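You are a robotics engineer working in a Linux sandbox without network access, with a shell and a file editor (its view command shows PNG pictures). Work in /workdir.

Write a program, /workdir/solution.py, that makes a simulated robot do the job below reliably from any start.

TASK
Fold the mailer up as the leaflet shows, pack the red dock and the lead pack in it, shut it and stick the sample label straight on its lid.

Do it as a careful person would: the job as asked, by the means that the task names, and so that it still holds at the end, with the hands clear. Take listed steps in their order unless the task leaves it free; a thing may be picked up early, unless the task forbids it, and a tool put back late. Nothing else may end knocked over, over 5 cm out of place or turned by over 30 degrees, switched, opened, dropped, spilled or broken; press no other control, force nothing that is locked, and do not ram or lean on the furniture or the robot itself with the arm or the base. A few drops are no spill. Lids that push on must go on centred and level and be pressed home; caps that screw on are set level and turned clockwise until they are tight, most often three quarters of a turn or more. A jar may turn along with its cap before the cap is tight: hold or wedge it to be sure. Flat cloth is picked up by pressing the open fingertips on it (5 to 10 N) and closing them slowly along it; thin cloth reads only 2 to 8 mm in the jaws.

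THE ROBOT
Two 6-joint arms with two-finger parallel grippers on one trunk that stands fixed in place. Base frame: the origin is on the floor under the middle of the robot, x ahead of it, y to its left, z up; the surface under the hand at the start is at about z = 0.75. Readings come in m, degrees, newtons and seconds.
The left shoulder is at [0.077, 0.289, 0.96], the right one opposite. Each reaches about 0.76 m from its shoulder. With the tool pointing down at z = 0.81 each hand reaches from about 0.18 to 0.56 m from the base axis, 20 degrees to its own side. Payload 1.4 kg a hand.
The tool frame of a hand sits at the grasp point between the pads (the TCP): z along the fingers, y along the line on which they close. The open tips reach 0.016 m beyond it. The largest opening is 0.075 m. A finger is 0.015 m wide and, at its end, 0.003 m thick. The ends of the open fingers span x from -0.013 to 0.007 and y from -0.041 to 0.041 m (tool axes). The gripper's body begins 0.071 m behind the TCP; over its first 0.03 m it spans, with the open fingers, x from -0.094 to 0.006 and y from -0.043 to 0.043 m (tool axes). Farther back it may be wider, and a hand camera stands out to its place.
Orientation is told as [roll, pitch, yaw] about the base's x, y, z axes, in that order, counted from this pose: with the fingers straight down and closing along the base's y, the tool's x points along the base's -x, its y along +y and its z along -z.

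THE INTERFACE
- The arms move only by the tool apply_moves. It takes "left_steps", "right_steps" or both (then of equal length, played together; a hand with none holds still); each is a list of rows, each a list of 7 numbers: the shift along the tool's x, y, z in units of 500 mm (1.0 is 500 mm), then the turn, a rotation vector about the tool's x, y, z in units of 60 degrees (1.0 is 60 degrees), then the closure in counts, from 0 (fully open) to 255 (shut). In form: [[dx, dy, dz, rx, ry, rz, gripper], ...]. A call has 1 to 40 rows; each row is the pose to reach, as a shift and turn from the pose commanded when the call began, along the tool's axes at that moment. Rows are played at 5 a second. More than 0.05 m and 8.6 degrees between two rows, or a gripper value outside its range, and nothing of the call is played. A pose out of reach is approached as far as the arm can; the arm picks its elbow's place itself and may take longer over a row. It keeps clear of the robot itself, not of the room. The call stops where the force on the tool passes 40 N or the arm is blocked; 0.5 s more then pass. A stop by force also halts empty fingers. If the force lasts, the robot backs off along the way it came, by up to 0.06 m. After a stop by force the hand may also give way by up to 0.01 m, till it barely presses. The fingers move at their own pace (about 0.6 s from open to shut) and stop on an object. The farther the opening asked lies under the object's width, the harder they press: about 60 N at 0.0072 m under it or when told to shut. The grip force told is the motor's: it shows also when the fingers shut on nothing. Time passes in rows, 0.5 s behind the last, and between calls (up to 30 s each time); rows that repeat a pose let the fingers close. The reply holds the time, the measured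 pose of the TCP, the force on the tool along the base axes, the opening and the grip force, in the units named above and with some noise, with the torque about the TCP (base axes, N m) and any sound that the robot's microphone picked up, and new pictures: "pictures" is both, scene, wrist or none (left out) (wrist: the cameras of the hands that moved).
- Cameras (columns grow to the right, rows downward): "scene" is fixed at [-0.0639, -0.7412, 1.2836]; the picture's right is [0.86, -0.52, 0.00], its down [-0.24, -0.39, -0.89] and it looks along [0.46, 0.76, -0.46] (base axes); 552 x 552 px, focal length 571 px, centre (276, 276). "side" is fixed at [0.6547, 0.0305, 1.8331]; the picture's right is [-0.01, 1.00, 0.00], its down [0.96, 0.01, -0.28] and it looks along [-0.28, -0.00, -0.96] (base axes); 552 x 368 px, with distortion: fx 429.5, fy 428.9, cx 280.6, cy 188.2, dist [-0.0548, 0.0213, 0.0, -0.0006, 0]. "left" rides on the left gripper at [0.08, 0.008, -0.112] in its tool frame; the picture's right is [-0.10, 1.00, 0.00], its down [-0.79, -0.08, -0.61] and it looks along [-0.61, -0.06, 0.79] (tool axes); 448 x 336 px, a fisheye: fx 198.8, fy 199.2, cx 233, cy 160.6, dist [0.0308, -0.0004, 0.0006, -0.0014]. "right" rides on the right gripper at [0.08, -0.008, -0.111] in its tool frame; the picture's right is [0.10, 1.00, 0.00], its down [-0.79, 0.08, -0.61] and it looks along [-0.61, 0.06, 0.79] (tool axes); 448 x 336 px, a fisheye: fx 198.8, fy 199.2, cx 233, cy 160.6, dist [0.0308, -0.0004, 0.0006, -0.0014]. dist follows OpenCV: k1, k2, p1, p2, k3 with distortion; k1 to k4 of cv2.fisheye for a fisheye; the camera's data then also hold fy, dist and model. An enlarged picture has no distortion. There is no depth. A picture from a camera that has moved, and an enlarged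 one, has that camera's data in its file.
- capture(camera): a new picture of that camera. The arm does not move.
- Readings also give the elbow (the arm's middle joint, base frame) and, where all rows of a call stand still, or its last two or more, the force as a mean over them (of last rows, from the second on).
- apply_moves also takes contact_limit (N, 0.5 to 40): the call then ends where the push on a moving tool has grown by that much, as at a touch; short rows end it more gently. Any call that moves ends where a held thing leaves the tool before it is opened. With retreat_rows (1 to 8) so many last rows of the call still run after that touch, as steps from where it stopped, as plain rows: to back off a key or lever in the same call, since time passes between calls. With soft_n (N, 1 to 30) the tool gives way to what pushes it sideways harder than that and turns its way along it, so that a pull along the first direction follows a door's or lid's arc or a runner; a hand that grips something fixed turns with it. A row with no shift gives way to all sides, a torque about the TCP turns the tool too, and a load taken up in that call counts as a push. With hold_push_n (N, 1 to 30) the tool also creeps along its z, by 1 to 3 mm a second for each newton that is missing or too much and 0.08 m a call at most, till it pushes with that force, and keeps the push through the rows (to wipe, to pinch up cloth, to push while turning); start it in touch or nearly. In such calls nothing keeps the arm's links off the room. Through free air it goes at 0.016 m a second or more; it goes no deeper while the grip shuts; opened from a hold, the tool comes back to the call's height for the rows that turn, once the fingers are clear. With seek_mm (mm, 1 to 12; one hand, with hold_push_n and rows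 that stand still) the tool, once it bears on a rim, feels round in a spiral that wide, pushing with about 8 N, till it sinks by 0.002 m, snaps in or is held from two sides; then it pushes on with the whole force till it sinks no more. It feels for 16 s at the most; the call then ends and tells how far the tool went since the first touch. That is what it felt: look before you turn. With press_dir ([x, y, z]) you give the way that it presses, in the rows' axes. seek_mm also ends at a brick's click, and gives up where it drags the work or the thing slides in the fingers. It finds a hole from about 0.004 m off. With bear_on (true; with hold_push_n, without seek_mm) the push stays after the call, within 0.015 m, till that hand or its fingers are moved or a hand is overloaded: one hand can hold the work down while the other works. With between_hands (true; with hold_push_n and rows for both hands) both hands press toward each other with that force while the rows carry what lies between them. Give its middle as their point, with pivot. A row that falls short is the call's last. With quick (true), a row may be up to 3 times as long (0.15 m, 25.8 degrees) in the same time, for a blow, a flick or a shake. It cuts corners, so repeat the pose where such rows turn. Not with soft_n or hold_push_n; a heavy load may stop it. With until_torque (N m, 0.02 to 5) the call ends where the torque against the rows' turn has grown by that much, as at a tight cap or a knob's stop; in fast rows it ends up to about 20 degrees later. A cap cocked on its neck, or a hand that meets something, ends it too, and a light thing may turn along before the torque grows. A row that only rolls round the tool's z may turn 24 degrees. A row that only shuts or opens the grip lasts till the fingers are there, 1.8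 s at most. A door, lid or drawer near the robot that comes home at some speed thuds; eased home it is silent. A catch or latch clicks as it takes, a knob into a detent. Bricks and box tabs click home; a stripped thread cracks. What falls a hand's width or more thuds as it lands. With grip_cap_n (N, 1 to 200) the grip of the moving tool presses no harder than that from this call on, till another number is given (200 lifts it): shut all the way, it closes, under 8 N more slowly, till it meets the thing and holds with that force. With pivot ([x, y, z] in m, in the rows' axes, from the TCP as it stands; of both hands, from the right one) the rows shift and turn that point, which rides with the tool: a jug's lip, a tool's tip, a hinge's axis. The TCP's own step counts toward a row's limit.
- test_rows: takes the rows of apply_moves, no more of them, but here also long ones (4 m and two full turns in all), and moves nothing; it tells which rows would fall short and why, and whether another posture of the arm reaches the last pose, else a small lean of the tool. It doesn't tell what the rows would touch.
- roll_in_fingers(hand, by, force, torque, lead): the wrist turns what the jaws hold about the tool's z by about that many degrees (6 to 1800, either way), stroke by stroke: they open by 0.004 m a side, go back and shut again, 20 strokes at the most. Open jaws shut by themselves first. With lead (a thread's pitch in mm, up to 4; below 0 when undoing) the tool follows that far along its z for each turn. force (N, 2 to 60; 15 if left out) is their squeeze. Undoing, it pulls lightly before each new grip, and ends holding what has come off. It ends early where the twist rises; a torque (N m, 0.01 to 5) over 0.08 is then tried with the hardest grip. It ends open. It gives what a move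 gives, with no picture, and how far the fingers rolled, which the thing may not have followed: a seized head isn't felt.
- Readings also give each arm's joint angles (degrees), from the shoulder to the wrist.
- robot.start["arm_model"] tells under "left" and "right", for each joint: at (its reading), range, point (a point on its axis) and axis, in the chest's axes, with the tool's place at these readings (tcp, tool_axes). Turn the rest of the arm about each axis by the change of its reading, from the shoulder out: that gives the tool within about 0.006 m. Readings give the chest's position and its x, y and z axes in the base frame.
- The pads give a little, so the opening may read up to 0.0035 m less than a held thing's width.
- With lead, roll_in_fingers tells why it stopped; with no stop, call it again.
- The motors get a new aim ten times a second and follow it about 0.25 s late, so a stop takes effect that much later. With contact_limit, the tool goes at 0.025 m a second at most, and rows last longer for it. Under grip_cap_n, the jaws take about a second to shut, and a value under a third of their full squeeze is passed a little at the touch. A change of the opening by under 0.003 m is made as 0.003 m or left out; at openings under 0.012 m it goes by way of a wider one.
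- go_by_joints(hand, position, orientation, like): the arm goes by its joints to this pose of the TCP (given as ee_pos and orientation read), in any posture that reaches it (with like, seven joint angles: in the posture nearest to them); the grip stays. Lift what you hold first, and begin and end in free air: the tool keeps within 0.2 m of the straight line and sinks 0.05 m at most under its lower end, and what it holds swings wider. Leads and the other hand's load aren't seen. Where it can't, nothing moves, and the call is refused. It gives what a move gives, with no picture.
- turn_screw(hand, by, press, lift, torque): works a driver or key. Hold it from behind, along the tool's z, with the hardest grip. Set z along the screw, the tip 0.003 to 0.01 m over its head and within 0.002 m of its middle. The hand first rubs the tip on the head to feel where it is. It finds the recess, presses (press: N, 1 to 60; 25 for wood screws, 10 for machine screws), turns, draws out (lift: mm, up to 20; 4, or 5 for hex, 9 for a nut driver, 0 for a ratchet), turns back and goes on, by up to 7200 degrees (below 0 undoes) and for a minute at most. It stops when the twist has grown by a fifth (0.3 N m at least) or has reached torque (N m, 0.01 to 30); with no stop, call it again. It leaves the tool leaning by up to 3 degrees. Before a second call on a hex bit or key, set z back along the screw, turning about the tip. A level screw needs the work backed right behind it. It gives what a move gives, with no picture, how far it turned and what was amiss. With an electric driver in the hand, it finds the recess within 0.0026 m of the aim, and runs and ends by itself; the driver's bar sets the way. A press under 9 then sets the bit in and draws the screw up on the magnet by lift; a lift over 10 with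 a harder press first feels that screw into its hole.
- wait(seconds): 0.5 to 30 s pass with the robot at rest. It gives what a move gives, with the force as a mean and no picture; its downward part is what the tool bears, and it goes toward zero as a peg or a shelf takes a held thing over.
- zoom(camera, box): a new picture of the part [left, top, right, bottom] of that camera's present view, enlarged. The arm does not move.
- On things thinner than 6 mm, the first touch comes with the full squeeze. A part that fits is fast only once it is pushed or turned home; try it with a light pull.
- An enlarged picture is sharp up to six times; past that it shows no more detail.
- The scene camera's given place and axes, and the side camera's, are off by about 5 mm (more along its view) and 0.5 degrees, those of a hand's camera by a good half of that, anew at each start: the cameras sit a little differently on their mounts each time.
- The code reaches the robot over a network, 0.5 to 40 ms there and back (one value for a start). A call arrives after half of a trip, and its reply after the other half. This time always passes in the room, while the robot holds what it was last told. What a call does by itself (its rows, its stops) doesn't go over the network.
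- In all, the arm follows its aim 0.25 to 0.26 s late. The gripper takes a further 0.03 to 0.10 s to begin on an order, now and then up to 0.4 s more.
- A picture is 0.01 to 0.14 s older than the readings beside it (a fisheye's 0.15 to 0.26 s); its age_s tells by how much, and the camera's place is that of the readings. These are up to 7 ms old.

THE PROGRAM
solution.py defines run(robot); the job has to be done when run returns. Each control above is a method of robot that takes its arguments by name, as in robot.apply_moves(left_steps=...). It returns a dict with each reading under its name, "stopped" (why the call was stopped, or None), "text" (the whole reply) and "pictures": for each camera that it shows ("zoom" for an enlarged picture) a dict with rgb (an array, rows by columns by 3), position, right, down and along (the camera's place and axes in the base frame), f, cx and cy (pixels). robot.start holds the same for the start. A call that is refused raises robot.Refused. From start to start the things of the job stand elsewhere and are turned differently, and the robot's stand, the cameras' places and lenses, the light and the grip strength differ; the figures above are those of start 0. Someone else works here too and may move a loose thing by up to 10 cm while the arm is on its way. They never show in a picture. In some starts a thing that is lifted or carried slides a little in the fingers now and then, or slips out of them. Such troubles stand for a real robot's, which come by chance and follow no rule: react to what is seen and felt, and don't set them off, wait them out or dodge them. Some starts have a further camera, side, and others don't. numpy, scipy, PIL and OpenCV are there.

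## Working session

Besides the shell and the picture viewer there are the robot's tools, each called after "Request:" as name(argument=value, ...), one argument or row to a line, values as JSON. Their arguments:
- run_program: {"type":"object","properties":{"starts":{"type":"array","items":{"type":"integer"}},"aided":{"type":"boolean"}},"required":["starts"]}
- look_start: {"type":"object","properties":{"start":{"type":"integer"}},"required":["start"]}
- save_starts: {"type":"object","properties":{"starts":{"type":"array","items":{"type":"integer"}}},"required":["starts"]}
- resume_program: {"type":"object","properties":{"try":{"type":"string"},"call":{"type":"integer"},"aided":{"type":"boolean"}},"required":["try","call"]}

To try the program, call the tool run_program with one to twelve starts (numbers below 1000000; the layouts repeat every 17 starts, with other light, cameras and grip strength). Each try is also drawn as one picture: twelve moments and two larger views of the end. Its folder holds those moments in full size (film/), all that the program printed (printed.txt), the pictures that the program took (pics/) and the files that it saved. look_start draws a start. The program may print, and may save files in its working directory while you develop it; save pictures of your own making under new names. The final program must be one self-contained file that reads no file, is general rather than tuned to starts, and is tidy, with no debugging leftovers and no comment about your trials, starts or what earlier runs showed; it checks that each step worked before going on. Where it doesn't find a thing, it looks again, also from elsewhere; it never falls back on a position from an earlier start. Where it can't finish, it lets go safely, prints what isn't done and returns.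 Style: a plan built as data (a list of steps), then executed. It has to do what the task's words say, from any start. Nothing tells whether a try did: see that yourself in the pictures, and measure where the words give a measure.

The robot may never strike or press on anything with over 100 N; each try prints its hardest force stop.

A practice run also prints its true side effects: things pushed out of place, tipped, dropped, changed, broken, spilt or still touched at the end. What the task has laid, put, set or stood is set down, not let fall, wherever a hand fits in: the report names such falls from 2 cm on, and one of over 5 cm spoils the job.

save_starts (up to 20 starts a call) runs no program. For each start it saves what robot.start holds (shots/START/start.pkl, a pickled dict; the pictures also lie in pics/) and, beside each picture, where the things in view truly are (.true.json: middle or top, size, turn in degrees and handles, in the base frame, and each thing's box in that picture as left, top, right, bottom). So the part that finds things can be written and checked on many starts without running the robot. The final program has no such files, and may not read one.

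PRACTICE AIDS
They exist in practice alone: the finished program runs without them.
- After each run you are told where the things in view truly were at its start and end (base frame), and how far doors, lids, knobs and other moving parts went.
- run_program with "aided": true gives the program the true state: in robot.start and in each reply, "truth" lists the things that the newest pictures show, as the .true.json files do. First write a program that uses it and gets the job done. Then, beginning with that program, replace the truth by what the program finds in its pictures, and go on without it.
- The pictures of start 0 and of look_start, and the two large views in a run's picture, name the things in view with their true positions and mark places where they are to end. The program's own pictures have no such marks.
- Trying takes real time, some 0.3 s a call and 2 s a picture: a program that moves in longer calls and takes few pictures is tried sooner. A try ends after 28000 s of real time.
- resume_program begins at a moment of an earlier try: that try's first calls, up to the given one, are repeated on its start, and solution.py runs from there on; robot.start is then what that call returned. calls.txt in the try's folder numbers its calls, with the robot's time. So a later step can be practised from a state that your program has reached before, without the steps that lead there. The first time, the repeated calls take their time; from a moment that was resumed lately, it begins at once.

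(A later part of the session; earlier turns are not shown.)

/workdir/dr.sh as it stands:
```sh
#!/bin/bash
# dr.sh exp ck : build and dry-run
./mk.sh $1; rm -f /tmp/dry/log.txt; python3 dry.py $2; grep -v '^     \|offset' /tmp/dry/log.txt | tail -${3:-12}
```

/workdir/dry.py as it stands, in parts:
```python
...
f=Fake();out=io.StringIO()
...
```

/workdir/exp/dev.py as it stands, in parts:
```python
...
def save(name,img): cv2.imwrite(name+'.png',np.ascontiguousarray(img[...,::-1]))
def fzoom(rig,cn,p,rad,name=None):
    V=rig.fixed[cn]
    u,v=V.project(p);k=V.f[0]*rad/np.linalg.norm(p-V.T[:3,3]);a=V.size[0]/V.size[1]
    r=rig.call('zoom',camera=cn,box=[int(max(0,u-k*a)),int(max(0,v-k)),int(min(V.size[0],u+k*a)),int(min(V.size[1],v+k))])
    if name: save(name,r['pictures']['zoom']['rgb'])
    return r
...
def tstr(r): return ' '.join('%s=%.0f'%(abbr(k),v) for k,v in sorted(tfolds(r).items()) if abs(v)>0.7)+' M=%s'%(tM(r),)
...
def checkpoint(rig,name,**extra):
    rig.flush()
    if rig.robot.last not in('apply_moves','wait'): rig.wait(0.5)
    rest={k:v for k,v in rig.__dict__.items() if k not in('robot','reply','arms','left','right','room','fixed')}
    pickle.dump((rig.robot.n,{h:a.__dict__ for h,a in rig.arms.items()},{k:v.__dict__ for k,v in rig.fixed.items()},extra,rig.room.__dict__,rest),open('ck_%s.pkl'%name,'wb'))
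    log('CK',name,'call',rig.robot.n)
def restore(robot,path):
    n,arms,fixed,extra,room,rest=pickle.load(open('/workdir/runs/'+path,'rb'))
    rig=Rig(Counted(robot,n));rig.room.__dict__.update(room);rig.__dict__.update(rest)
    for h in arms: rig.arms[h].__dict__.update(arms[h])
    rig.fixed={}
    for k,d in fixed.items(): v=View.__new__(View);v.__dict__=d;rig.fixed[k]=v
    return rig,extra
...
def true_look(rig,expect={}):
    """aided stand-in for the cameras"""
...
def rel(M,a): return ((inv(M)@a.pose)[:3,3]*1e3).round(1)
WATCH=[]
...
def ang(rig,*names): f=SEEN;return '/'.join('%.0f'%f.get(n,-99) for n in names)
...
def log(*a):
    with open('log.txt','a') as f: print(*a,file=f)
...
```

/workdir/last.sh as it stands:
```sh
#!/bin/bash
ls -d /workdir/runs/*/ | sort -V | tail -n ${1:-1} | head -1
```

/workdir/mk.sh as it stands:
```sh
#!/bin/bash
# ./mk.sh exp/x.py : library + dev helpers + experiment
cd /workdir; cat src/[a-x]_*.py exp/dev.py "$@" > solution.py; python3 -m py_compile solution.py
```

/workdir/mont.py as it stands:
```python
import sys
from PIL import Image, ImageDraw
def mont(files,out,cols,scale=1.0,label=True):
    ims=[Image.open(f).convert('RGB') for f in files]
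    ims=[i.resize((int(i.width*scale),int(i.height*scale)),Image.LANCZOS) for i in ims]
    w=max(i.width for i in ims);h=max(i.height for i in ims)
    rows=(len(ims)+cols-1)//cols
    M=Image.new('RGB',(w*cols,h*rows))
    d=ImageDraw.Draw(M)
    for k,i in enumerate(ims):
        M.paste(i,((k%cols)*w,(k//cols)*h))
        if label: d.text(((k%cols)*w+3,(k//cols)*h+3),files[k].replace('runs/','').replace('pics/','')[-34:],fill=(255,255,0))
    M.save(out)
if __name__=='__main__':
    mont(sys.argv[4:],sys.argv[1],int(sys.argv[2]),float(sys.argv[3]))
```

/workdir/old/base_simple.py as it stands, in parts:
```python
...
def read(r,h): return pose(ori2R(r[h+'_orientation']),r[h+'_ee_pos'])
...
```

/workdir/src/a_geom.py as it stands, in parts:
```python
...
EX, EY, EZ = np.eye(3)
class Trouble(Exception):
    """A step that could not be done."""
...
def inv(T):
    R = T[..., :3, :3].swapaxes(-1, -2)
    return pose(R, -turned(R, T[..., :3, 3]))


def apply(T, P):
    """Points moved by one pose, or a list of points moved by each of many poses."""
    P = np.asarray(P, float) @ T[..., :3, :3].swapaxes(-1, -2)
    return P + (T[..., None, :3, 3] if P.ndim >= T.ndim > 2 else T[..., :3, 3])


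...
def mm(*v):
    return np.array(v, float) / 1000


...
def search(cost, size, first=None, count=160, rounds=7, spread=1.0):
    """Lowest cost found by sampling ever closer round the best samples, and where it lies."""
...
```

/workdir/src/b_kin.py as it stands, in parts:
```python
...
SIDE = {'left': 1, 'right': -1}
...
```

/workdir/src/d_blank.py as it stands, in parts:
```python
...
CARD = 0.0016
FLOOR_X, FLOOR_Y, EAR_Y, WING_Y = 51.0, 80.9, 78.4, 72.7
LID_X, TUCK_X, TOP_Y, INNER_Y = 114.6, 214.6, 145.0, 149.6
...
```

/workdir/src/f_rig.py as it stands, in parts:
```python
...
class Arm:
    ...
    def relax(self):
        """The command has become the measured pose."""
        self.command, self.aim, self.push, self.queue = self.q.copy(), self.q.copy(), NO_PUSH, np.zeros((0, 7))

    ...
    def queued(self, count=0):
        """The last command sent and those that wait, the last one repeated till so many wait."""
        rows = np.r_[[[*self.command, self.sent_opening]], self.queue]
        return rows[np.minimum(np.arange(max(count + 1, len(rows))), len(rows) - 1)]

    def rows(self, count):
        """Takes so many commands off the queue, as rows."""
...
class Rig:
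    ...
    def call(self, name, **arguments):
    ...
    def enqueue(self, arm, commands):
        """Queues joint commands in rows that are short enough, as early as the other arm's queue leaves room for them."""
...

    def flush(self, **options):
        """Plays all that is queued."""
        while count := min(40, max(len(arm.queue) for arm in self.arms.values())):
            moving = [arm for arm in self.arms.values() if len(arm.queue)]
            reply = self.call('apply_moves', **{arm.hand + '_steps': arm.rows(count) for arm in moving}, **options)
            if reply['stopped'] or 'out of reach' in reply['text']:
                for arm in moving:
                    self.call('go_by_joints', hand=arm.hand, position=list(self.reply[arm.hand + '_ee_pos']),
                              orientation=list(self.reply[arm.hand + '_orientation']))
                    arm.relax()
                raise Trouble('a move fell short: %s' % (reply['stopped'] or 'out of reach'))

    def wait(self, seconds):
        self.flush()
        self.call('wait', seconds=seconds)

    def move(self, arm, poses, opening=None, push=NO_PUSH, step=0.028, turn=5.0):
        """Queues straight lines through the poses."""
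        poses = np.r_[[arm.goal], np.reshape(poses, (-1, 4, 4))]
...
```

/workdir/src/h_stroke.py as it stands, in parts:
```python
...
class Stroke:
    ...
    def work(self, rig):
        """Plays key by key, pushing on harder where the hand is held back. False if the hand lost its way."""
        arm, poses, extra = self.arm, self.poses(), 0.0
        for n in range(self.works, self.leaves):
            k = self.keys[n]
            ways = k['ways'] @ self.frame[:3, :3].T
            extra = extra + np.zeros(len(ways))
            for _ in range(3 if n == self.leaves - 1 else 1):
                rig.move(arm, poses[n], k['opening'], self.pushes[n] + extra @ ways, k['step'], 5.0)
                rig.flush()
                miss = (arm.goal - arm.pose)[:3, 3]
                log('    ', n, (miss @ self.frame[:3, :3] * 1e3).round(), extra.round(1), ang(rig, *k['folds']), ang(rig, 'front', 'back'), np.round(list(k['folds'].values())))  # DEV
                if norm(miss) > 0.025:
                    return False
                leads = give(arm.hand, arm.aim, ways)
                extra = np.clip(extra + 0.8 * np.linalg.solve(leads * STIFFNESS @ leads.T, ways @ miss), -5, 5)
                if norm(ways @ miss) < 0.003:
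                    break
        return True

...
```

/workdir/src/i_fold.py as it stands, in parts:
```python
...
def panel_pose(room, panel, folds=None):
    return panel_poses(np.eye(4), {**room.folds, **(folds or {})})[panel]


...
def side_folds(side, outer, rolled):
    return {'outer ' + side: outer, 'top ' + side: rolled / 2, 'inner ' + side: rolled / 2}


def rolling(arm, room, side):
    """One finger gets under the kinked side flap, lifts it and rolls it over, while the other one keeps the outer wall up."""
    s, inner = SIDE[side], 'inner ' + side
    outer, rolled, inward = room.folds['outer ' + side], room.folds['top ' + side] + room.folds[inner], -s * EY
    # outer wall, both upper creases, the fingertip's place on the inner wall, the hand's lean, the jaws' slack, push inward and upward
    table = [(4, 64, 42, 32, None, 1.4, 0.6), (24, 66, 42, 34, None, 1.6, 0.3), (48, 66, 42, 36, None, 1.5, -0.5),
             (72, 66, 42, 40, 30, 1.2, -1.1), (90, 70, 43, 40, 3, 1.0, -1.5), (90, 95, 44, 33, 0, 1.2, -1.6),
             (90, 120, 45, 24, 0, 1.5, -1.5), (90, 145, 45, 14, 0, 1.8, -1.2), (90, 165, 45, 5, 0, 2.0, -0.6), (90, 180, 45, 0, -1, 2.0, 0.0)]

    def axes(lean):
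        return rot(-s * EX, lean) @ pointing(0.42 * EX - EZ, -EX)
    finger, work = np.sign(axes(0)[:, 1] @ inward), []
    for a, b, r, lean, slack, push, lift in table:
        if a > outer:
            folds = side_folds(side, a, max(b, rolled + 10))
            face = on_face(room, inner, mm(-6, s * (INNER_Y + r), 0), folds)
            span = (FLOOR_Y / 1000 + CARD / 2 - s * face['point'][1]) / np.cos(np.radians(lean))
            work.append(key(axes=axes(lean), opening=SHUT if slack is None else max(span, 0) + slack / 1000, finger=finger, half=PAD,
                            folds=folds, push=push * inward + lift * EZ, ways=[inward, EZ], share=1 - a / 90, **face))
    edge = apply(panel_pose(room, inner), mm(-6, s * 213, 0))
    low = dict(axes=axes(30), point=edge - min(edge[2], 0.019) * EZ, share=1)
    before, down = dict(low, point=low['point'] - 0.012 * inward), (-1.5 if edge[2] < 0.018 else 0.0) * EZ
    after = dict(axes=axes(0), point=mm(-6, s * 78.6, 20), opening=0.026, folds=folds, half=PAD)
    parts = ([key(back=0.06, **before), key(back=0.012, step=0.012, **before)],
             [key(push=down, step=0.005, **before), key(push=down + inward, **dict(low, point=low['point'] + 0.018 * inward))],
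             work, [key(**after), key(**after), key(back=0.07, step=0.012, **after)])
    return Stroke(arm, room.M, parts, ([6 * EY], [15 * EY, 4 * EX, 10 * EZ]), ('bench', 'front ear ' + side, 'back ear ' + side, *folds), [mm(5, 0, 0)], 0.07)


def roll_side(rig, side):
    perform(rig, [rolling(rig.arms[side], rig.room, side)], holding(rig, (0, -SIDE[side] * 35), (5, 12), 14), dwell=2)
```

View /workdir/runs/040_start9/film.png

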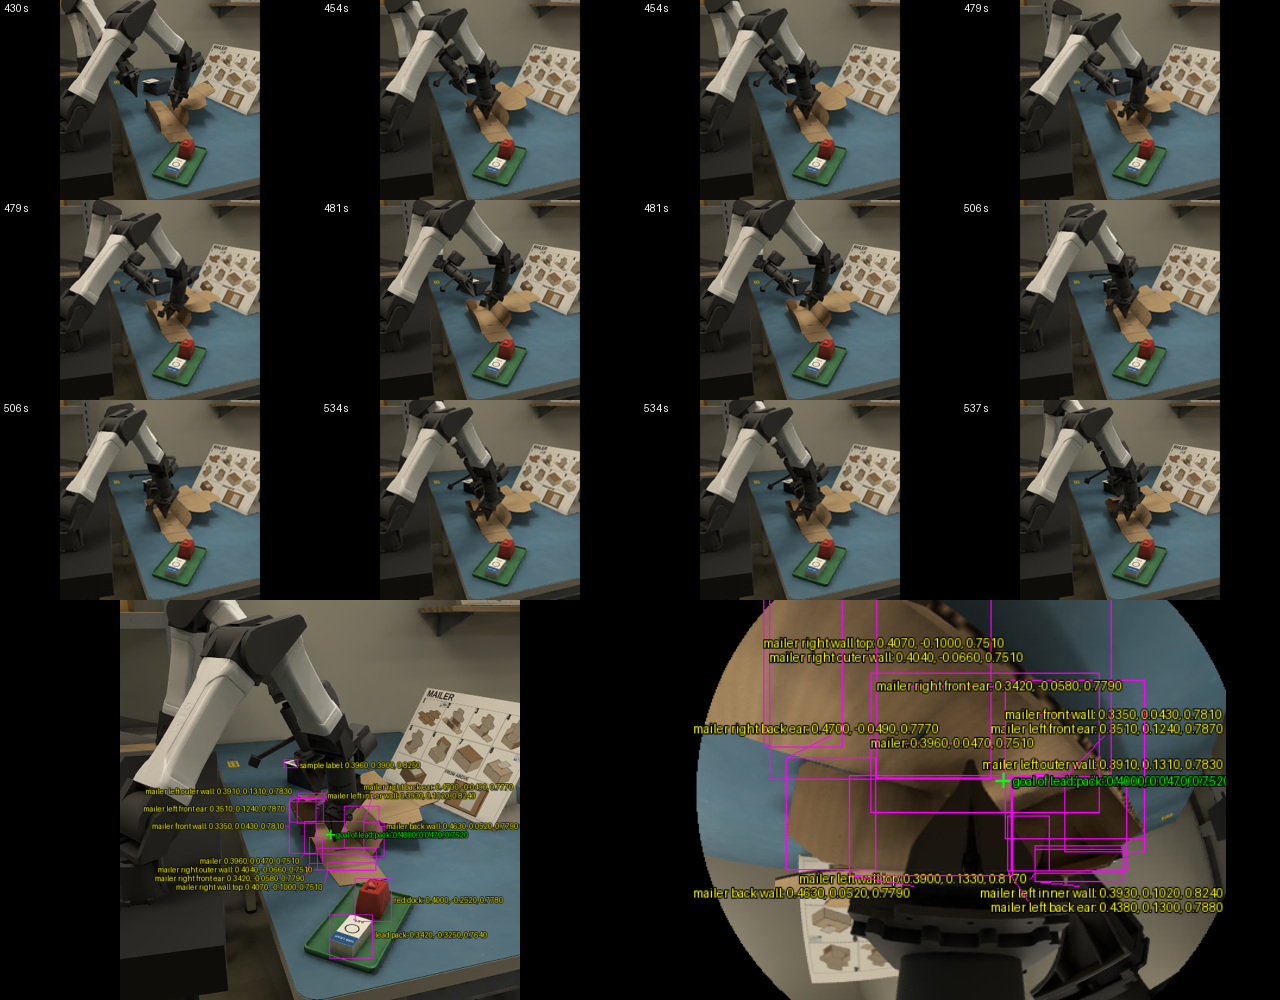

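```bash
cd /workdir && tail -14 runs/040_start9/calls.txt | cut -c1-100; cat > exp/p0.py <<'E'
def run(robot):
    rig,X=restore(robot,'040_start9/ck_kinkleft.pkl');room=rig.room
    r=rig.call('wait',seconds=0.5)
    M=room.M
    for a in rig.arms.values(): log(a.hand,rel(M,a),a.width,a.force@M[:3,:3],r[a.hand+'_gripper_force'],(inv(M)@a.pose)[:3,:3].T.round(2).tolist())
    log(tstr(r))
    for t in r['truth']:
        if 'left' in t['name']: log({k:v for k,v in t.items() if k not in('box',)})
    p=apply(M,mm(0,60,40))
    fzoom(rig,'scene',p,0.09,'a');fzoom(rig,'side',p,0.09,'b')
    for h in SIDE: save(h,rig.call('capture',camera=h)['pictures'][h]['rgb'])
E
./mk.sh exp/p0.py
```

```text
251 515.4 s apply_moves
252 520.0 s apply_moves
253 520.7 s apply_moves
254 523.6 s apply_moves
255 525.2 s apply_moves
256 526.7 s apply_moves
257 528.0 s apply_moves
258 529.4 s apply_moves
259 530.8 s apply_moves
260 531.7 s apply_moves
261 532.6 s apply_moves
262 533.5 s apply_moves
263 536.0 s apply_moves
264 536.7 s go_by_joints
```

Request:
resume_program(
  try="040_start9",
  call=262,
  aided=true,
)

```text
start 9: the program ran to its end; ended at 535 s after 5 calls; force stops 0; side effects: sample box is still touched; sample box left side is still touched; sample box left inner is still touched; picture: runs/041_start9/film.png
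truly, at the start (base frame, m): mailer middle [0.413, 0.03, 0.751], turned -87.0 degrees; red dock middle [0.404, -0.253, 0.779], turned 143.0 degrees; mailer inside top [0.417, 0.03, 0.752], turned -87.0 degrees; lead pack middle [0.344, -0.325, 0.765], turned 137.0 degrees; sample label middle [0.396, 0.39, 0.825], turned -60.0 degrees; mailer right inner wall middle [0.423, -0.15, 0.751], turned to -0.1 degrees (shut 90.0, open 0.0); sample tray middle [0.375, -0.288, 0.757], turned 140.0 degrees; mailer right wall top middle [0.421, -0.117, 0.751], turned to -0.1 degrees (shut 90.0, open 0.0); mailer right front ear middle [0.337, -0.075, 0.751], turned to 0.0 degrees (shut 90.0, open 0.0); mailer right outer wall middle [0.419, -0.083, 0.751], turned to 0.1 degrees (shut 90.0, open 0.0); mailer left front ear middle [0.327, 0.127, 0.751], turned to 0.0 degrees (shut 90.0, open 0.0); mailer front wall middle [0.331, 0.026, 0.751], turned to 0.0 degrees (shut 90.0, open 0.0); mailer right back ear middle [0.5, -0.066, 0.751], turned to -0.0 degrees (shut 90.0, open 0.0); mailer left outer wall middle [0.407, 0.143, 0.751], turned to 0.0 degrees (shut 90.0, open 0.0); mailer left wall top middle [0.406, 0.177, 0.751], turned to -0.0 degrees (shut 90.0, open 0.0); mailer left inner wall middle [0.404, 0.211, 0.751], turned to -0.0 degrees (shut 90.0, open 0.0)
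truly, at the end (base frame, m): mailer middle [0.396, 0.047, 0.751], turned -86.0 degrees; red dock middle [0.4, -0.252, 0.778], turned 145.0 degrees; mailer inside top [0.4, 0.047, 0.752], turned -86.0 degrees; lead pack middle [0.342, -0.325, 0.764], turned 139.0 degrees; sample label middle [0.396, 0.39, 0.825], turned -60.0 degrees; mailer left wall top middle [0.392, 0.115, 0.816], turned to 6.4 degrees (shut 90.0, open 0.0); mailer left inner wall middle [0.393, 0.089, 0.801], turned to 107.5 degrees (shut 90.0, open 0.0); mailer left outer wall middle [0.391, 0.122, 0.783], turned to 100.8 degrees (shut 90.0, open 0.0); mailer left front ear middle [0.349, 0.111, 0.786], turned to 120.4 degrees (shut 90.0, open 0.0); mailer left back ear middle [0.439, 0.121, 0.788], turned to 110.7 degrees (shut 90.0, open 0.0); mailer right outer wall middle [0.404, -0.066, 0.751], turned to 0.0 degrees (shut 90.0, open 0.0); mailer front wall middle [0.335, 0.043, 0.781], turned to 70.8 degrees (shut 90.0, open 0.0); mailer back wall middle [0.463, 0.052, 0.779], turned to 60.3 degrees (shut 90.0, open 0.0); mailer right front ear middle [0.342, -0.058, 0.779], turned to -1.0 degrees (shut 90.0, open 0.0); mailer right back ear middle [0.469, -0.049, 0.777], turned to -0.8 degrees (shut 90.0, open 0.0); mailer right wall top middle [0.407, -0.1, 0.751], turned to -0.0 degrees (shut 90.0, open 0.0)
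truly, parts that move: mailer right inner wall turns from 90 (shut) to 0 (open) degrees: -0.1 at the start, -0.1 to -0.1 on the way, -0.1 at the end; mailer right wall top turns from 90 (shut) to 0 (open) degrees: -0.1 at the start, -0.1 to -0 on the way, -0 at the end; mailer right front ear turns from 90 (shut) to 0 (open) degrees: 0 at the start, -1.1 to 0 on the way, -1 at the end; mailer right outer wall turns from 90 (shut) to 0 (open) degrees: 0.1 at the start, 0 to 0.1 on the way, 0 at the end; mailer left front ear turns from 90 (shut) to 0 (open) degrees: 0 at the start, 0 to 129.4 on the way, 120.4 at the end; mailer front wall turns from 90 (shut) to 0 (open) degrees: 0 at the start, 0 to 76 on the way, 70.8 at the end; mailer right back ear turns from 90 (shut) to 0 (open) degrees: -0 at the start, -0.8 to -0 on the way, -0.8 at the end; mailer left outer wall turns from 90 (shut) to 0 (open) degrees: 0 at the start, 0 to 103.4 on the way, 100.8 at the end
```

```bash
cd /workdir; D=$(./last.sh); cut -c1-420 $D/log.txt; python3 mont.py v/a.png 2 1.2 $D/{a,b,left,right}.png
```

```text
left [-1.4 58.1 45.5] 0.0325 [-7.027  8.885 22.8  ] 42.9 [[-0.9, -0.04, -0.43], [0.04, 0.99, -0.15], [0.43, -0.15, -0.89]]
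right [ -1.4 -36.6   2.8] 0.0 [-2.473 -4.045 17.5  ] 39.3 [[-0.73, -0.53, -0.44], [-0.64, 0.75, 0.17], [0.23, 0.41, -0.88]]
back=60 BEL=111 BER=-1 front=71 FEL=120 FER=-1 IL=108 OL=101 TL=6 M=([0.396, 0.047, 0.751], 4.0, 0)
{'name': 'mailer left wall top', 'centre': [0.392, 0.115, 0.816], 'moves': 'turns', 'axis': [1.0, 0.07, 0.0], 'pivot': [0.392, 0.116, 0.814], 'now': 6.3, 'shut_open': [90.0, 0.0]}
{'name': 'mailer left inner wall', 'centre': [0.393, 0.089, 0.801], 'handles': [[0.395, 0.069, 0.787]], 'moves': 'turns', 'axis': [1.0, 0.07, 0.0], 'pivot': [0.392, 0.114, 0.818], 'now': 107.5, 'shut_open': [90.0, 0.0]}
{'name': 'mailer left outer wall', 'centre': [0.391, 0.122, 0.783], 'moves': 'turns', 'axis': [1.0, 0.07, 0.0], 'pivot': [0.391, 0.128, 0.751], 'now': 100.8, 'shut_open': [90.0, 0.0]}
{'name': 'mailer left front ear', 'centre': [0.349, 0.111, 0.786], 'handles': [[0.364, 0.104, 0.787]], 'moves': 'turns', 'axis': [0.33, 0.02, -0.94], 'pivot': [0.329, 0.121, 0.782], 'now': 120.5, 'shut_open': [90.0, 0.0]}
{'name': 'mailer left back ear', 'centre': [0.439, 0.121, 0.788], 'handles': [[0.424, 0.114, 0.792]], 'moves': 'turns', 'axis': [0.49, 0.03, 0.87], 'pivot': [0.458, 0.13, 0.779], 'now': 110.8, 'shut_open': [90.0, 0.0]}
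```

View /workdir/v/a.png

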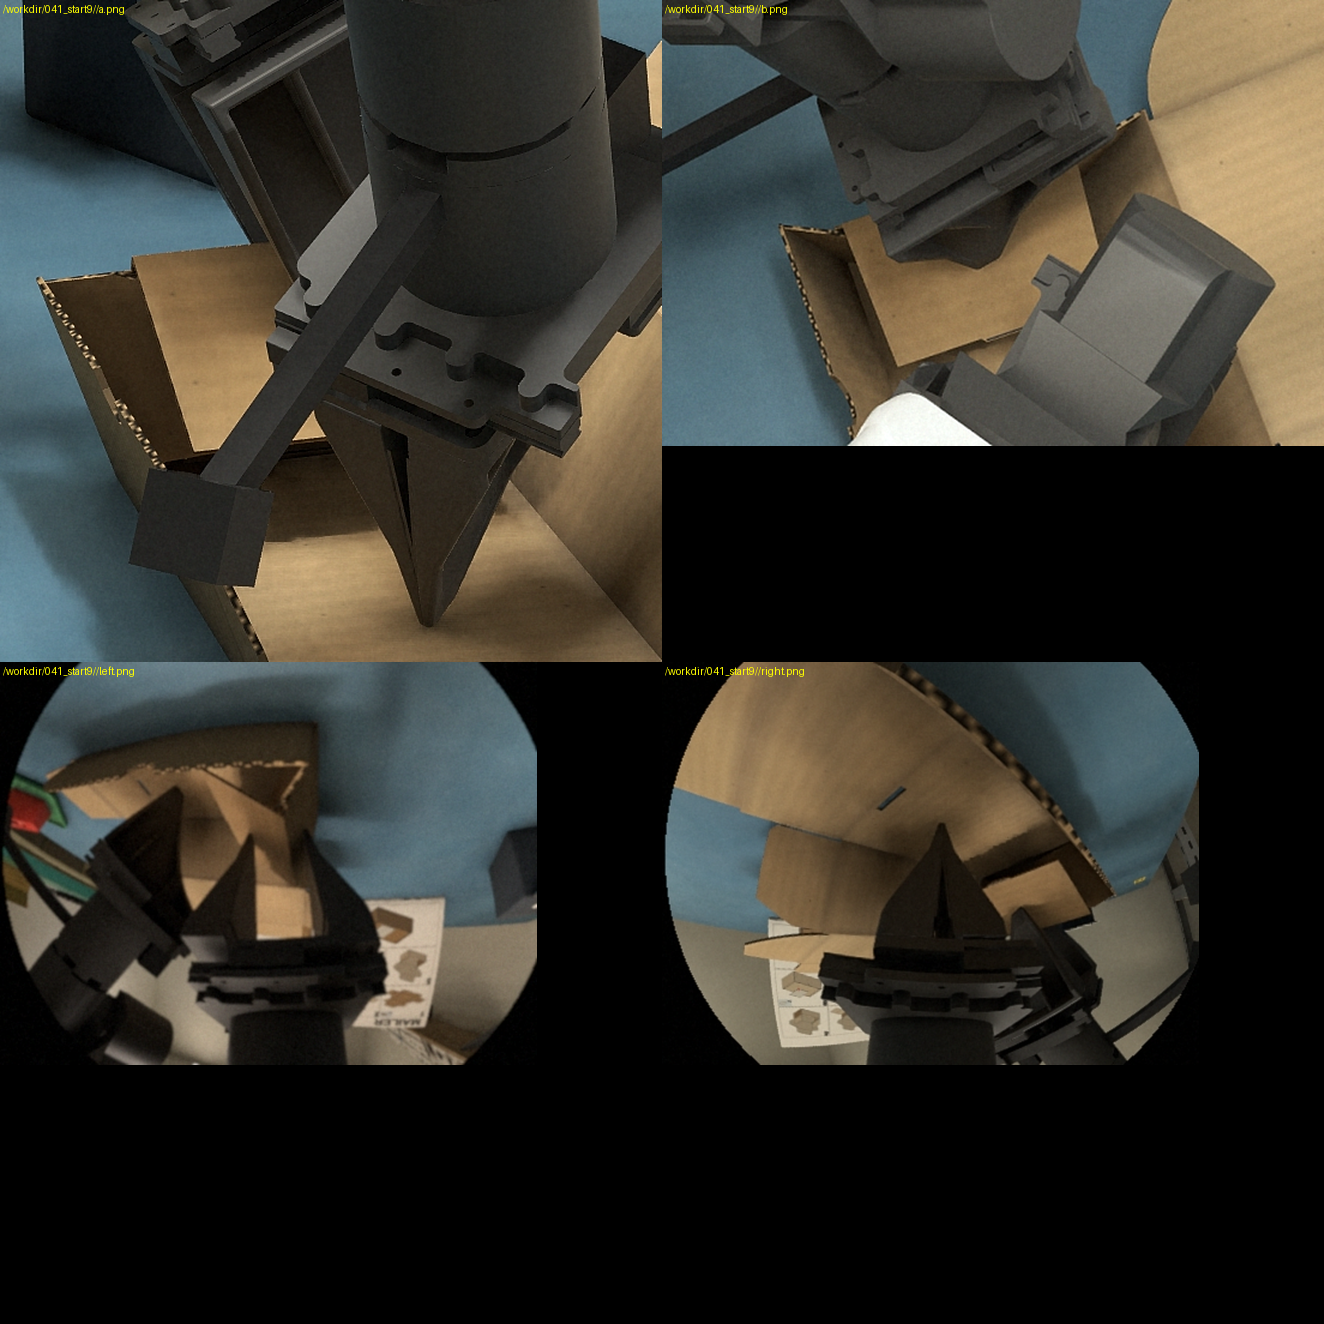

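```bash
cd /workdir && python3 - <<'E'
p='src/i_fold.py';s=open(p).read()
a=s.index("    table = [(4, 64");b=s.index("    def axes(lean):")
s=s[:a]+"""    table = [(4, 62, 42, 32, None, 1.4, 0.2), (24, 62, 42, 28, None, 1.3, -0.6), (48, 62, 42, 20, None, 0.9, -1.1),
             (68, 66, 42, 12, 10, 0.5, -1.4), (77, 78, 43, 6, 8, 0.2, -1.7), (78, 100, 44, 3, 3, 0.1, -2.0), (79, 122, 44, 2, 0, 0.3, -2.2),
             (81, 142, 44, 0, 0, 0.8, -2.4), (85, 160, 44, 0, 0, 1.2, -2.4), (90, 180, 44, 0, -1, 1.6, -2.0)]

"""+s[b:]
s=s.replace("""            span = (FLOOR_Y / 1000 + CARD / 2 - s * face['point'][1]) / np.cos(np.radians(lean))
""","""            span = finger * axes(lean)[:, 1] @ (face['point'] - apply(panel_pose(room, 'outer ' + side, folds), mm(-6, s * TOP_Y, 0)))
""")
open(p,'w').write(s)
p='src/h_stroke.py';s=open(p).read()
s=s.replace("ang(rig, 'front', 'back'), np.round(list(k['folds'].values())))","np.round(list(k['folds'].values())), ang(rig, *WATCH), 'w', round(arm.width * 1e3), round(k['opening'] * 1e3))")
open(p,'w').write(s)
E
cat > exp/f9.py <<'E'
def run(robot):
    rig,X=restore(robot,'040_start9/ck_kinkleft.pkl');room=rig.room
    true_look(rig);WATCH[:]=['front','back','front ear left','back ear left']
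    def step(name,f,expect):
        log('##',name);f();true_look(rig,expect)
    side='left'
    step('roll',lambda:roll_side(rig,side),{**side_folds(side,90,180),'front ear '+side:90,'back ear '+side:90});checkpoint(rig,'roll'+side)
E
./dr.sh exp/f9.py 040_start9/ck_kinkleft.pkl
```

```text
dry ok, t=21 
## roll
   plan left 0 0.23 [-0.4 -0.9  0.5  0.8 -0.5] 0.15 [ 0.4 -0.3  0.1  0.  -0. ]
CK rollleft call 268
```

Request:
resume_program(
  try="040_start9",
  call=251,
  aided=true,
)

```text
start 9: the program crashed; ended at 536 s after 14 calls; force stops 0; side effects: sample box is still touched; sample box left side is still touched; sample box left inner is still touched; picture: runs/042_start9/film.png
truly, at the start (base frame, m): mailer middle [0.413, 0.03, 0.751], turned -87.0 degrees; red dock middle [0.404, -0.253, 0.779], turned 143.0 degrees; mailer inside top [0.417, 0.03, 0.752], turned -87.0 degrees; lead pack middle [0.344, -0.325, 0.765], turned 137.0 degrees; sample label middle [0.396, 0.39, 0.825], turned -60.0 degrees; mailer right inner wall middle [0.423, -0.15, 0.751], turned to -0.1 degrees (shut 90.0, open 0.0); sample tray middle [0.375, -0.288, 0.757], turned 140.0 degrees; mailer right wall top middle [0.421, -0.117, 0.751], turned to -0.1 degrees (shut 90.0, open 0.0); mailer right front ear middle [0.337, -0.075, 0.751], turned to 0.0 degrees (shut 90.0, open 0.0); mailer right outer wall middle [0.419, -0.083, 0.751], turned to 0.1 degrees (shut 90.0, open 0.0); mailer left front ear middle [0.327, 0.127, 0.751], turned to 0.0 degrees (shut 90.0, open 0.0); mailer front wall middle [0.331, 0.026, 0.751], turned to 0.0 degrees (shut 90.0, open 0.0); mailer right back ear middle [0.5, -0.066, 0.751], turned to -0.0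 degrees (shut 90.0, open 0.0); mailer left outer wall middle [0.407, 0.143, 0.751], turned to 0.0 degrees (shut 90.0, open 0.0); mailer left wall top middle [0.406, 0.177, 0.751], turned to -0.0 degrees (shut 90.0, open 0.0); mailer left inner wall middle [0.404, 0.211, 0.751], turned to -0.0 degrees (shut 90.0, open 0.0)
truly, at the end (base frame, m): mailer middle [0.396, 0.047, 0.751], turned -86.0 degrees; red dock middle [0.4, -0.252, 0.778], turned 145.0 degrees; lead pack middle [0.342, -0.325, 0.764], turned 139.0 degrees; sample label middle [0.396, 0.39, 0.825], turned -60.0 degrees; mailer left inner wall middle [0.392, 0.111, 0.791], turned to 127.4 degrees (shut 90.0, open 0.0); mailer left outer wall middle [0.391, 0.128, 0.783], turned to 90.3 degrees (shut 90.0, open 0.0); mailer left wall top middle [0.391, 0.126, 0.817], turned to 25.3 degrees (shut 90.0, open 0.0); mailer left front ear middle [0.354, 0.123, 0.786], turned to 89.9 degrees (shut 90.0, open 0.0); mailer left back ear middle [0.437, 0.129, 0.788], turned to 90.0 degrees (shut 90.0, open 0.0); mailer front wall middle [0.337, 0.043, 0.782], turned to 75.2 degrees (shut 90.0, open 0.0); mailer right outer wall middle [0.404, -0.065, 0.751], turned to 0.0 degrees (shut 90.0, open 0.0); mailer right front ear middle [0.344, -0.057, 0.78], turned to -1.0 degrees (shut 90.0, open 0.0); mailer back wall middle [0.463, 0.052, 0.779], turned to 60.6 degrees (shut 90.0, open 0.0); mailer right back ear middle [0.469, -0.049, 0.777], turned to -0.8 degrees (shut 90.0, open 0.0); mailer right wall top middle [0.407, -0.1, 0.751], turned to -0.0 degrees (shut 90.0, open 0.0); mailer right inner wall middle [0.409, -0.133, 0.751], turned to -0.0 degrees (shut 90.0, open 0.0)
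truly, parts that move: mailer right inner wall turns from 90 (shut) to 0 (open) degrees: -0.1 at the start, -0.1 to -0 on the way, -0 at the end; mailer right wall top turns from 90 (shut) to 0 (open) degrees: -0.1 at the start, -0.1 to -0 on the way, -0 at the end; mailer right front ear turns from 90 (shut) to 0 (open) degrees: 0 at the start, -1.1 to 0 on the way, -1 at the end; mailer right outer wall turns from 90 (shut) to 0 (open) degrees: 0.1 at the start, 0 to 0.1 on the way, 0 at the end; mailer left front ear turns from 90 (shut) to 0 (open) degrees: 0 at the start, 0 to 89.9 on the way, 89.9 at the end; mailer front wall turns from 90 (shut) to 0 (open) degrees: 0 at the start, 0 to 76 on the way, 75.2 at the end; mailer right back ear turns from 90 (shut) to 0 (open) degrees: -0 at the start, -0.8 to -0 on the way, -0.8 at the end; mailer left outer wall turns from 90 (shut) to 0 (open) degrees: 0 at the start, 0 to 90.3 on the way, 90.3 at the end
Traceback (most recent call last):
  File "solution.py", line 1305, in run
    step('roll',lambda:roll_side(rig,side),{**side_folds(side,90,180),'front ear '+side:90,'back ear '+side:90});checkpoint(rig,'roll'+side)
    ~~~~^^^^^^^^^^^^^^^^^^^^^^^^^^^^^^^^^^^^^^^^^^^^^^^^^^^^^^^^^^^^^^^^^^^^^^^^^^^^^^^^^^^^^^^^^^^^^^^^^^^^^^^^
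  File "solution.py", line 1303, in step
    log('##',name);f();true_look(rig,expect)
                   ~^^
  File "solution.py", line 1305, in <lambda>
    step('roll',lambda:roll_side(rig,side),{**side_folds(side,90,180),'front ear '+side:90,'back ear '+side:90});checkpoint(rig,'roll'+side)
                       ~~~~~~~~~^^^^^^^^^^
  File "solution.py", line 1202, in roll_side
    perform(rig, [rolling(rig.arms[side], rig.room, side)], holding(rig, (0, -SIDE[side] * 35), (5, 12), 14), dwell=2)
    ~~~~~~~^^^^^^^^^^^^^^^^^^^^^^^^^^^^^^^^^^^^^^^^^^^^^^^^^^^^^^^^^^^^^^^^^^^^^^^^^^^^^^^^^^^^^^^^^^^^^^^^^^^^^^^^^^^
  File "solution.py", line 1037, in perform
    if stroke.work(rig):
       ~~~~~~~~~~~^^^^^
  File "solution.py", line 921, in work
    rig.flush()
    ~~~~~~~~~^^
  File "solution.py", line 649, in flush
    raise Trouble('a move fell short: %s' % (reply['stopped'] or 'out of reach'))
<run_path>.Trouble: a move fell short: stopped in row 2 (left hand): the held thing left the tool; the commanded pose is now the measured one
```

```bash
cd /workdir; cat $(./last.sh)/log.txt
```

```text
== t515 back=61 BEL=72 front=76 FEL=78 IL=23 lid=-48 WL=38 M [401.  46.] 3.8
## roll
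   plan left 0 0.23 [-0.4 -0.9  0.5  0.8 -0.5] 0.15 [ 0.4 -0.3  0.1  0.  -0. ]
     4 [-3. -1. -3.] [0. 0.] 7/11/48 [ 4. 31. 31.] 76/61/78/72 w 0 0
     5 [ 3.  2. -0.] [ 0.4 -0.7] 29/11/47 [24. 31. 31.] 76/61/78/72 w 0 0
     6 [ 5. -1.  4.] [-0.  -0.6] 52/10/48 [48. 31. 31.] 76/61/78/72 w 0 0
     7 [3. 0. 2.] [-0.3  0.4] 77/10/45 [68. 33. 33.] 75/61/85/82 w 46 47
     8 [ 3. -1.  0.] [-0.5  1.1] 88/12/51 [77. 39. 39.] 75/61/89/88 w 53 52
     9 [ 2. -3.  1.] [-0.4  1.1] 89/13/77 [78. 50. 50.] 75/61/89/89 w 53 51
     10 [ 2. -0. -0.] [-0.1  1.1] 90/13/104 [79. 61. 61.] 75/61/90/90 w 46 45
     11 [4. 5. 2.] [-0.  1.] 90/11/124 [81. 71. 71.] 75/61/89/89 w 38 38
   ! 264 stopped in row 2 (left hand): the held thing left the tool; the commanded pose is now the measured one
```

```bash
cd /workdir && python3 - <<'E'
p='src/i_fold.py';s=open(p).read()
a=s.index("    table = [(4, 62");b=s.index("    def axes(lean):")
s=s[:a]+"""    table = [(2, 60, 44, 32, None, 1.4, 0.2), (6, 86, 44, 28, None, 1.7, -0.2), (30, 88, 44, 20, None, 1.5, -0.9),
             (55, 90, 44, 12, 10, 1.0, -1.4), (78, 94, 44, 6, 5, 0.3, -1.7), (80, 118, 44, 2, 0, 0.3, -2.0),
             (82, 140, 44, 0, 0, 0.6, -2.2), (85, 160, 44, 0, 0, 1.0, -2.2), (90, 180, 44, 0, -1, 1.5, -2.0)]

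"""+s[b:]
open(p,'w').write(s)
p='src/f_rig.py';s=open(p).read()
a=s.index("    def flush(self");b=s.index("    def wait(self")
s=s[:a]+'''    def flush(self, **options):
        """Plays all that is queued. Card that gives way between the fingers ends a call, but not the move."""
        while count := min(40, max(len(arm.queue) for arm in self.arms.values())):
            queues = {arm: arm.queue for arm in self.arms.values() if len(arm.queue)}
            reply = self.call('apply_moves', **{arm.hand + '_steps': arm.rows(count) for arm in queues}, **options)
            if gave_way := re.search(r'row (\\d+).*left the tool', reply['stopped'] or ''):
                for arm in queues:
                    arm.command, arm.queue = arm.q.copy(), arm.queue[:0]
                for arm, queue in queues.items():
                    self.enqueue(arm, queue[min(int(gave_way[1]), len(queue)) - 1:])
            elif reply['stopped'] or 'out of reach' in reply['text']:
                for arm in queues:
                    self.call('go_by_joints', hand=arm.hand, position=list(self.reply[arm.hand + '_ee_pos']),
                              orientation=list(self.reply[arm.hand + '_orientation']))
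                    arm.relax()
                raise Trouble('a move fell short: %s' % (reply['stopped'] or 'out of reach'))

'''+s[b:]
open(p,'w').write(s)
p='src/a_geom.py';s=open(p).read()
s="import re\n\n"+s
open(p,'w').write(s)
E
cat >> exp/dev.py <<'E'
def run(robot):
    import traceback
    try: main(robot)
    except Exception: log(''.join(l for l in traceback.format_exc().splitlines(True) if not l.strip().startswith(('~','^')))[-500:])
def step(rig,name,f,expect={}):
    log('##',name);f();true_look(rig,expect)
E
cat > exp/f9.py <<'E'
def main(robot):
    rig,X=restore(robot,'040_start9/ck_kinkleft.pkl');room=rig.room
    true_look(rig);WATCH[:]=['front','back','front ear left','back ear left']
    side='left'
    step(rig,'roll',lambda:roll_side(rig,side),{**side_folds(side,90,180),'front ear '+side:90,'back ear '+side:90});checkpoint(rig,'roll'+side)
E
./dr.sh exp/f9.py 040_start9/ck_kinkleft.pkl
```

```text
dry ok, t=20 
## roll
   plan left 0 0.1 [-0.4 -0.9  0.5  0.8 -0.5] 0.12 [ 0.4 -0.1  0.2  0.2 -0. ]
CK rollleft call 267
```

Request:
resume_program(
  try="040_start9",
  call=251,
  aided=true,
)

```text
start 9: the program ran to its end; ended at 536 s after 13 calls; force stops 0; side effects: sample box left inner is still touched; picture: runs/043_start9/film.png
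truly, at the start (base frame, m): mailer middle [0.413, 0.03, 0.751], turned -87.0 degrees; red dock middle [0.404, -0.253, 0.779], turned 143.0 degrees; mailer inside top [0.417, 0.03, 0.752], turned -87.0 degrees; lead pack middle [0.344, -0.325, 0.765], turned 137.0 degrees; sample label middle [0.396, 0.39, 0.825], turned -60.0 degrees; mailer right inner wall middle [0.423, -0.15, 0.751], turned to -0.1 degrees (shut 90.0, open 0.0); sample tray middle [0.375, -0.288, 0.757], turned 140.0 degrees; mailer right wall top middle [0.421, -0.117, 0.751], turned to -0.1 degrees (shut 90.0, open 0.0); mailer right front ear middle [0.337, -0.075, 0.751], turned to 0.0 degrees (shut 90.0, open 0.0); mailer right outer wall middle [0.419, -0.083, 0.751], turned to 0.1 degrees (shut 90.0, open 0.0); mailer left front ear middle [0.327, 0.127, 0.751], turned to 0.0 degrees (shut 90.0, open 0.0); mailer front wall middle [0.331, 0.026, 0.751], turned to 0.0 degrees (shut 90.0, open 0.0); mailer right back ear middle [0.5, -0.066, 0.751], turned to -0.0 degrees (shut 90.0, open 0.0); mailer left outer wall middle [0.407, 0.143, 0.751], turned to 0.0 degrees (shut 90.0, open 0.0); mailer left wall top middle [0.406, 0.177, 0.751], turned to -0.0 degrees (shut 90.0, open 0.0); mailer left inner wall middle [0.404, 0.211, 0.751], turned to -0.0 degrees (shut 90.0, open 0.0)
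truly, at the end (base frame, m): mailer middle [0.396, 0.047, 0.751], turned -86.0 degrees; red dock middle [0.4, -0.252, 0.778], turned 145.0 degrees; mailer inside top [0.4, 0.048, 0.752], turned -86.0 degrees; lead pack middle [0.342, -0.325, 0.764], turned 139.0 degrees; sample label middle [0.396, 0.39, 0.825], turned -60.0 degrees; mailer left inner wall middle [0.391, 0.123, 0.828], turned to 81.2 degrees (shut 90.0, open 0.0); mailer left wall top middle [0.389, 0.151, 0.813], turned to 6.3 degrees (shut 90.0, open 0.0); mailer right front ear middle [0.344, -0.057, 0.78], turned to -1.0 degrees (shut 90.0, open 0.0); mailer left front ear middle [0.354, 0.126, 0.786], turned to 82.9 degrees (shut 90.0, open 0.0); mailer left outer wall middle [0.39, 0.139, 0.781], turned to 69.5 degrees (shut 90.0, open 0.0); mailer right outer wall middle [0.404, -0.065, 0.751], turned to 0.0 degrees (shut 90.0, open 0.0); mailer front wall middle [0.337, 0.043, 0.782], turned to 75.2 degrees (shut 90.0, open 0.0); mailer left back ear middle [0.437, 0.133, 0.788], turned to 78.1 degrees (shut 90.0, open 0.0); mailer right back ear middle [0.469, -0.049, 0.777], turned to -0.8 degrees (shut 90.0, open 0.0); mailer right wall top middle [0.407, -0.1, 0.751], turned to -0.0 degrees (shut 90.0, open 0.0); mailer back wall middle [0.463, 0.052, 0.779], turned to 60.7 degrees (shut 90.0, open 0.0)
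truly, parts that move: mailer right inner wall turns from 90 (shut) to 0 (open) degrees: -0.1 at the start, -0.1 to -0.1 on the way, -0.1 at the end; mailer right wall top turns from 90 (shut) to 0 (open) degrees: -0.1 at the start, -0.1 to -0 on the way, -0 at the end; mailer right front ear turns from 90 (shut) to 0 (open) degrees: 0 at the start, -1 to 0 on the way, -1 at the end; mailer right outer wall turns from 90 (shut) to 0 (open) degrees: 0.1 at the start, 0 to 0.1 on the way, 0 at the end; mailer left front ear turns from 90 (shut) to 0 (open) degrees: 0 at the start, 0 to 89.3 on the way, 82.9 at the end; mailer front wall turns from 90 (shut) to 0 (open) degrees: 0 at the start, 0 to 76 on the way, 75.2 at the end; mailer right back ear turns from 90 (shut) to 0 (open) degrees: -0 at the start, -0.8 to -0 on the way, -0.8 at the end; mailer left outer wall turns from 90 (shut) to 0 (open) degrees: 0 at the start, 0 to 74.6 on the way, 69.5 at the end
```

```bash
cd /workdir; cat $(./last.sh)/log.txt
```

```text
== t515 back=61 BEL=72 front=76 FEL=78 IL=23 lid=-48 WL=38 M [401.  46.] 3.8
## roll
   plan left 0 0.1 [-0.4 -0.9  0.5  0.8 -0.5] 0.12 [ 0.4 -0.1  0.2  0.2 -0. ]
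     4 [-1.  0. -4.] [0. 0.] 5/11/47 [ 2. 30. 30.] 76/61/78/72 w 0 0
     5 [5. 3. 1.] [ 0.2 -0.9] 17/14/65 [ 6. 43. 43.] 76/61/78/72 w 0 0
     6 [ 4. -0.  2.] [-0.5 -0.5] 36/13/73 [30. 44. 44.] 76/61/78/72 w 0 0
     7 [ 4. -1.  4.] [-0.6 -0.1] 52/12/85 [55. 45. 45.] 76/61/78/72 w 52 53
     8 [ 4. -5.  3.] [-0.8  0.9] 72/11/90 [78. 47. 47.] 75/61/84/80 w 53 53
     9 [  4.  -9. -11.] [-0.3  1.4] 72/12/97 [80. 59. 59.] 75/61/89/80 w 46 46
     10 [  4.  -7. -26.] [ 2.  -3.2] 75/13/95 [82. 70. 70.] 75/61/89/81 w 38 38
== t536 back=61 BEL=78 front=75 FEL=83 IL=81 lid=-48 OL=70 TL=6 WL=38 M [401.  46.] 3.8
CK rollleft call 264
```

```bash
cd /workdir && python3 - <<'E'
p='src/i_fold.py';s=open(p).read()
a=s.index("    table = [(2, 60");b=s.index("    def axes(lean):")
s=s[:a]+"""    table = [(3, 60, 44, 32, None, 1.4, 0.2), (14, 80, 44, 28, None, 1.7, -0.2), (38, 84, 44, 20, None, 1.5, -0.7),
             (62, 80, 44, 12, 10, 1.3, -0.8), (88, 80, 44, 6, 4, 1.2, -0.8), (90, 108, 44, 2, 1, 0.9, -1.4),
             (90, 134, 44, 0, 0, 0.8, -1.8), (90, 158, 44, 0, 0, 0.9, -2.0), (90, 180, 44, 0, -1, 1.2, -2.0)]

"""+s[b:]
s=s.replace("ways=[inward, EZ], share=1 - a / 90","ways=EZ, share=1 - a / 90")
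open(p,'w').write(s)
E
./dr.sh exp/f9.py 040_start9/ck_kinkleft.pkl
```

```text
dry ok, t=21 
## roll
   plan left 0 0.02 [-0.4 -0.9  0.5  0.8 -0.5] 0.09 [ 0.5 -0.1  0.3 -0.2 -0.1]
CK rollleft call 267
```

Request:
resume_program(
  try="040_start9",
  call=251,
  aided=true,
)

```text
start 9: the program ran to its end; ended at 536 s after 12 calls; force stops 0; side effects: sample box left inner is still touched; picture: runs/044_start9/film.png
truly, at the start (base frame, m): mailer middle [0.413, 0.03, 0.751], turned -87.0 degrees; red dock middle [0.404, -0.253, 0.779], turned 143.0 degrees; mailer inside top [0.417, 0.03, 0.752], turned -87.0 degrees; lead pack middle [0.344, -0.325, 0.765], turned 137.0 degrees; sample label middle [0.396, 0.39, 0.825], turned -60.0 degrees; mailer right inner wall middle [0.423, -0.15, 0.751], turned to -0.1 degrees (shut 90.0, open 0.0); sample tray middle [0.375, -0.288, 0.757], turned 140.0 degrees; mailer right wall top middle [0.421, -0.117, 0.751], turned to -0.1 degrees (shut 90.0, open 0.0); mailer right front ear middle [0.337, -0.075, 0.751], turned to 0.0 degrees (shut 90.0, open 0.0); mailer right outer wall middle [0.419, -0.083, 0.751], turned to 0.1 degrees (shut 90.0, open 0.0); mailer left front ear middle [0.327, 0.127, 0.751], turned to 0.0 degrees (shut 90.0, open 0.0); mailer front wall middle [0.331, 0.026, 0.751], turned to 0.0 degrees (shut 90.0, open 0.0); mailer right back ear middle [0.5, -0.066, 0.751], turned to -0.0 degrees (shut 90.0, open 0.0); mailer left outer wall middle [0.407, 0.143, 0.751], turned to 0.0 degrees (shut 90.0, open 0.0); mailer left wall top middle [0.406, 0.177, 0.751], turned to -0.0 degrees (shut 90.0, open 0.0); mailer left inner wall middle [0.404, 0.211, 0.751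], turned to -0.0 degrees (shut 90.0, open 0.0)
truly, at the end (base frame, m): mailer middle [0.396, 0.047, 0.751], turned -86.0 degrees; red dock middle [0.4, -0.252, 0.778], turned 145.0 degrees; mailer inside top [0.4, 0.048, 0.752], turned -86.0 degrees; lead pack middle [0.342, -0.325, 0.764], turned 139.0 degrees; sample label middle [0.396, 0.39, 0.825], turned -60.0 degrees; mailer left inner wall middle [0.393, 0.09, 0.833], turned to 49.4 degrees (shut 90.0, open 0.0); mailer left wall top middle [0.391, 0.118, 0.817], turned to 5.3 degrees (shut 90.0, open 0.0); mailer left front ear middle [0.344, 0.116, 0.788], turned to 105.7 degrees (shut 90.0, open 0.0); mailer right front ear middle [0.337, -0.058, 0.777], turned to -1.0 degrees (shut 90.0, open 0.0); mailer left outer wall middle [0.391, 0.123, 0.783], turned to 98.2 degrees (shut 90.0, open 0.0); mailer right outer wall middle [0.404, -0.065, 0.751], turned to 0.0 degrees (shut 90.0, open 0.0); mailer left back ear middle [0.442, 0.124, 0.788], turned to 103.5 degrees (shut 90.0, open 0.0); mailer front wall middle [0.33, 0.043, 0.778], turned to 59.7 degrees (shut 90.0, open 0.0); mailer right back ear middle [0.472, -0.048, 0.775], turned to -0.8 degrees (shut 90.0, open 0.0); mailer right wall top middle [0.407, -0.1, 0.751], turned to -0.0 degrees (shut 90.0, open 0.0); mailer back wall middle [0.466, 0.052, 0.777], turned to 54.0 degrees (shut 90.0, open 0.0)
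truly, parts that move: mailer right inner wall turns from 90 (shut) to 0 (open) degrees: -0.1 at the start, -0.1 to -0 on the way, -0 at the end; mailer right wall top turns from 90 (shut) to 0 (open) degrees: -0.1 at the start, -0.1 to -0 on the way, -0 at the end; mailer right front ear turns from 90 (shut) to 0 (open) degrees: 0 at the start, -1 to 0 on the way, -1 at the end; mailer right outer wall turns from 90 (shut) to 0 (open) degrees: 0.1 at the start, 0 to 0.1 on the way, 0 at the end; mailer left front ear turns from 90 (shut) to 0 (open) degrees: 0 at the start, 0 to 159.6 on the way, 105.7 at the end; mailer front wall turns from 90 (shut) to 0 (open) degrees: 0 at the start, 0 to 76 on the way, 59.7 at the end; mailer right back ear turns from 90 (shut) to 0 (open) degrees: -0 at the start, -0.8 to -0 on the way, -0.8 at the end; mailer left outer wall turns from 90 (shut) to 0 (open) degrees: 0 at the start, 0 to 126.1 on the way, 98.2 at the end
```

```bash
cd /workdir; cat $(./last.sh)/log.txt
```

```text
== t515 back=61 BEL=72 front=76 FEL=78 IL=23 lid=-48 WL=38 M [401.  46.] 3.8
## roll
   plan left 0 0.02 [-0.4 -0.9  0.5  0.8 -0.5] 0.09 [ 0.5 -0.1  0.3 -0.2 -0.1]
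     4 [-2.  2. -4.] [0.] 6/11/47 [ 3. 30. 30.] 76/61/78/72 w 0 0
     5 [4. 2. 0.] [-0.9] 24/13/59 [14. 40. 40.] 76/61/78/72 w 0 0
     6 [5. 1. 2.] [-0.9] 47/12/66 [38. 42. 42.] 76/61/78/72 w 0 0
     7 [4. 5. 2.] [-0.5] 76/9/57 [62. 40. 40.] 75/61/85/82 w 52 52
     8 [1. 5. 1.] [-0.1] 91/12/65 [88. 40. 40.] 75/61/94/92 w 52 52
     9 [  0.  15. -13.] [0.1] 106/11/59 [90. 54. 54.] 70/61/130/120 w 48 47
     10 [ -2.  34. -19.] [-3.5] 126/7/41 [90. 67. 67.] 66/61/160/150 w 37 37
== t536 back=54 BEL=104 front=60 FEL=106 IL=49 lid=-48 OL=98 TL=5 WL=38 M [401.  46.] 3.8
CK rollleft call 263
```

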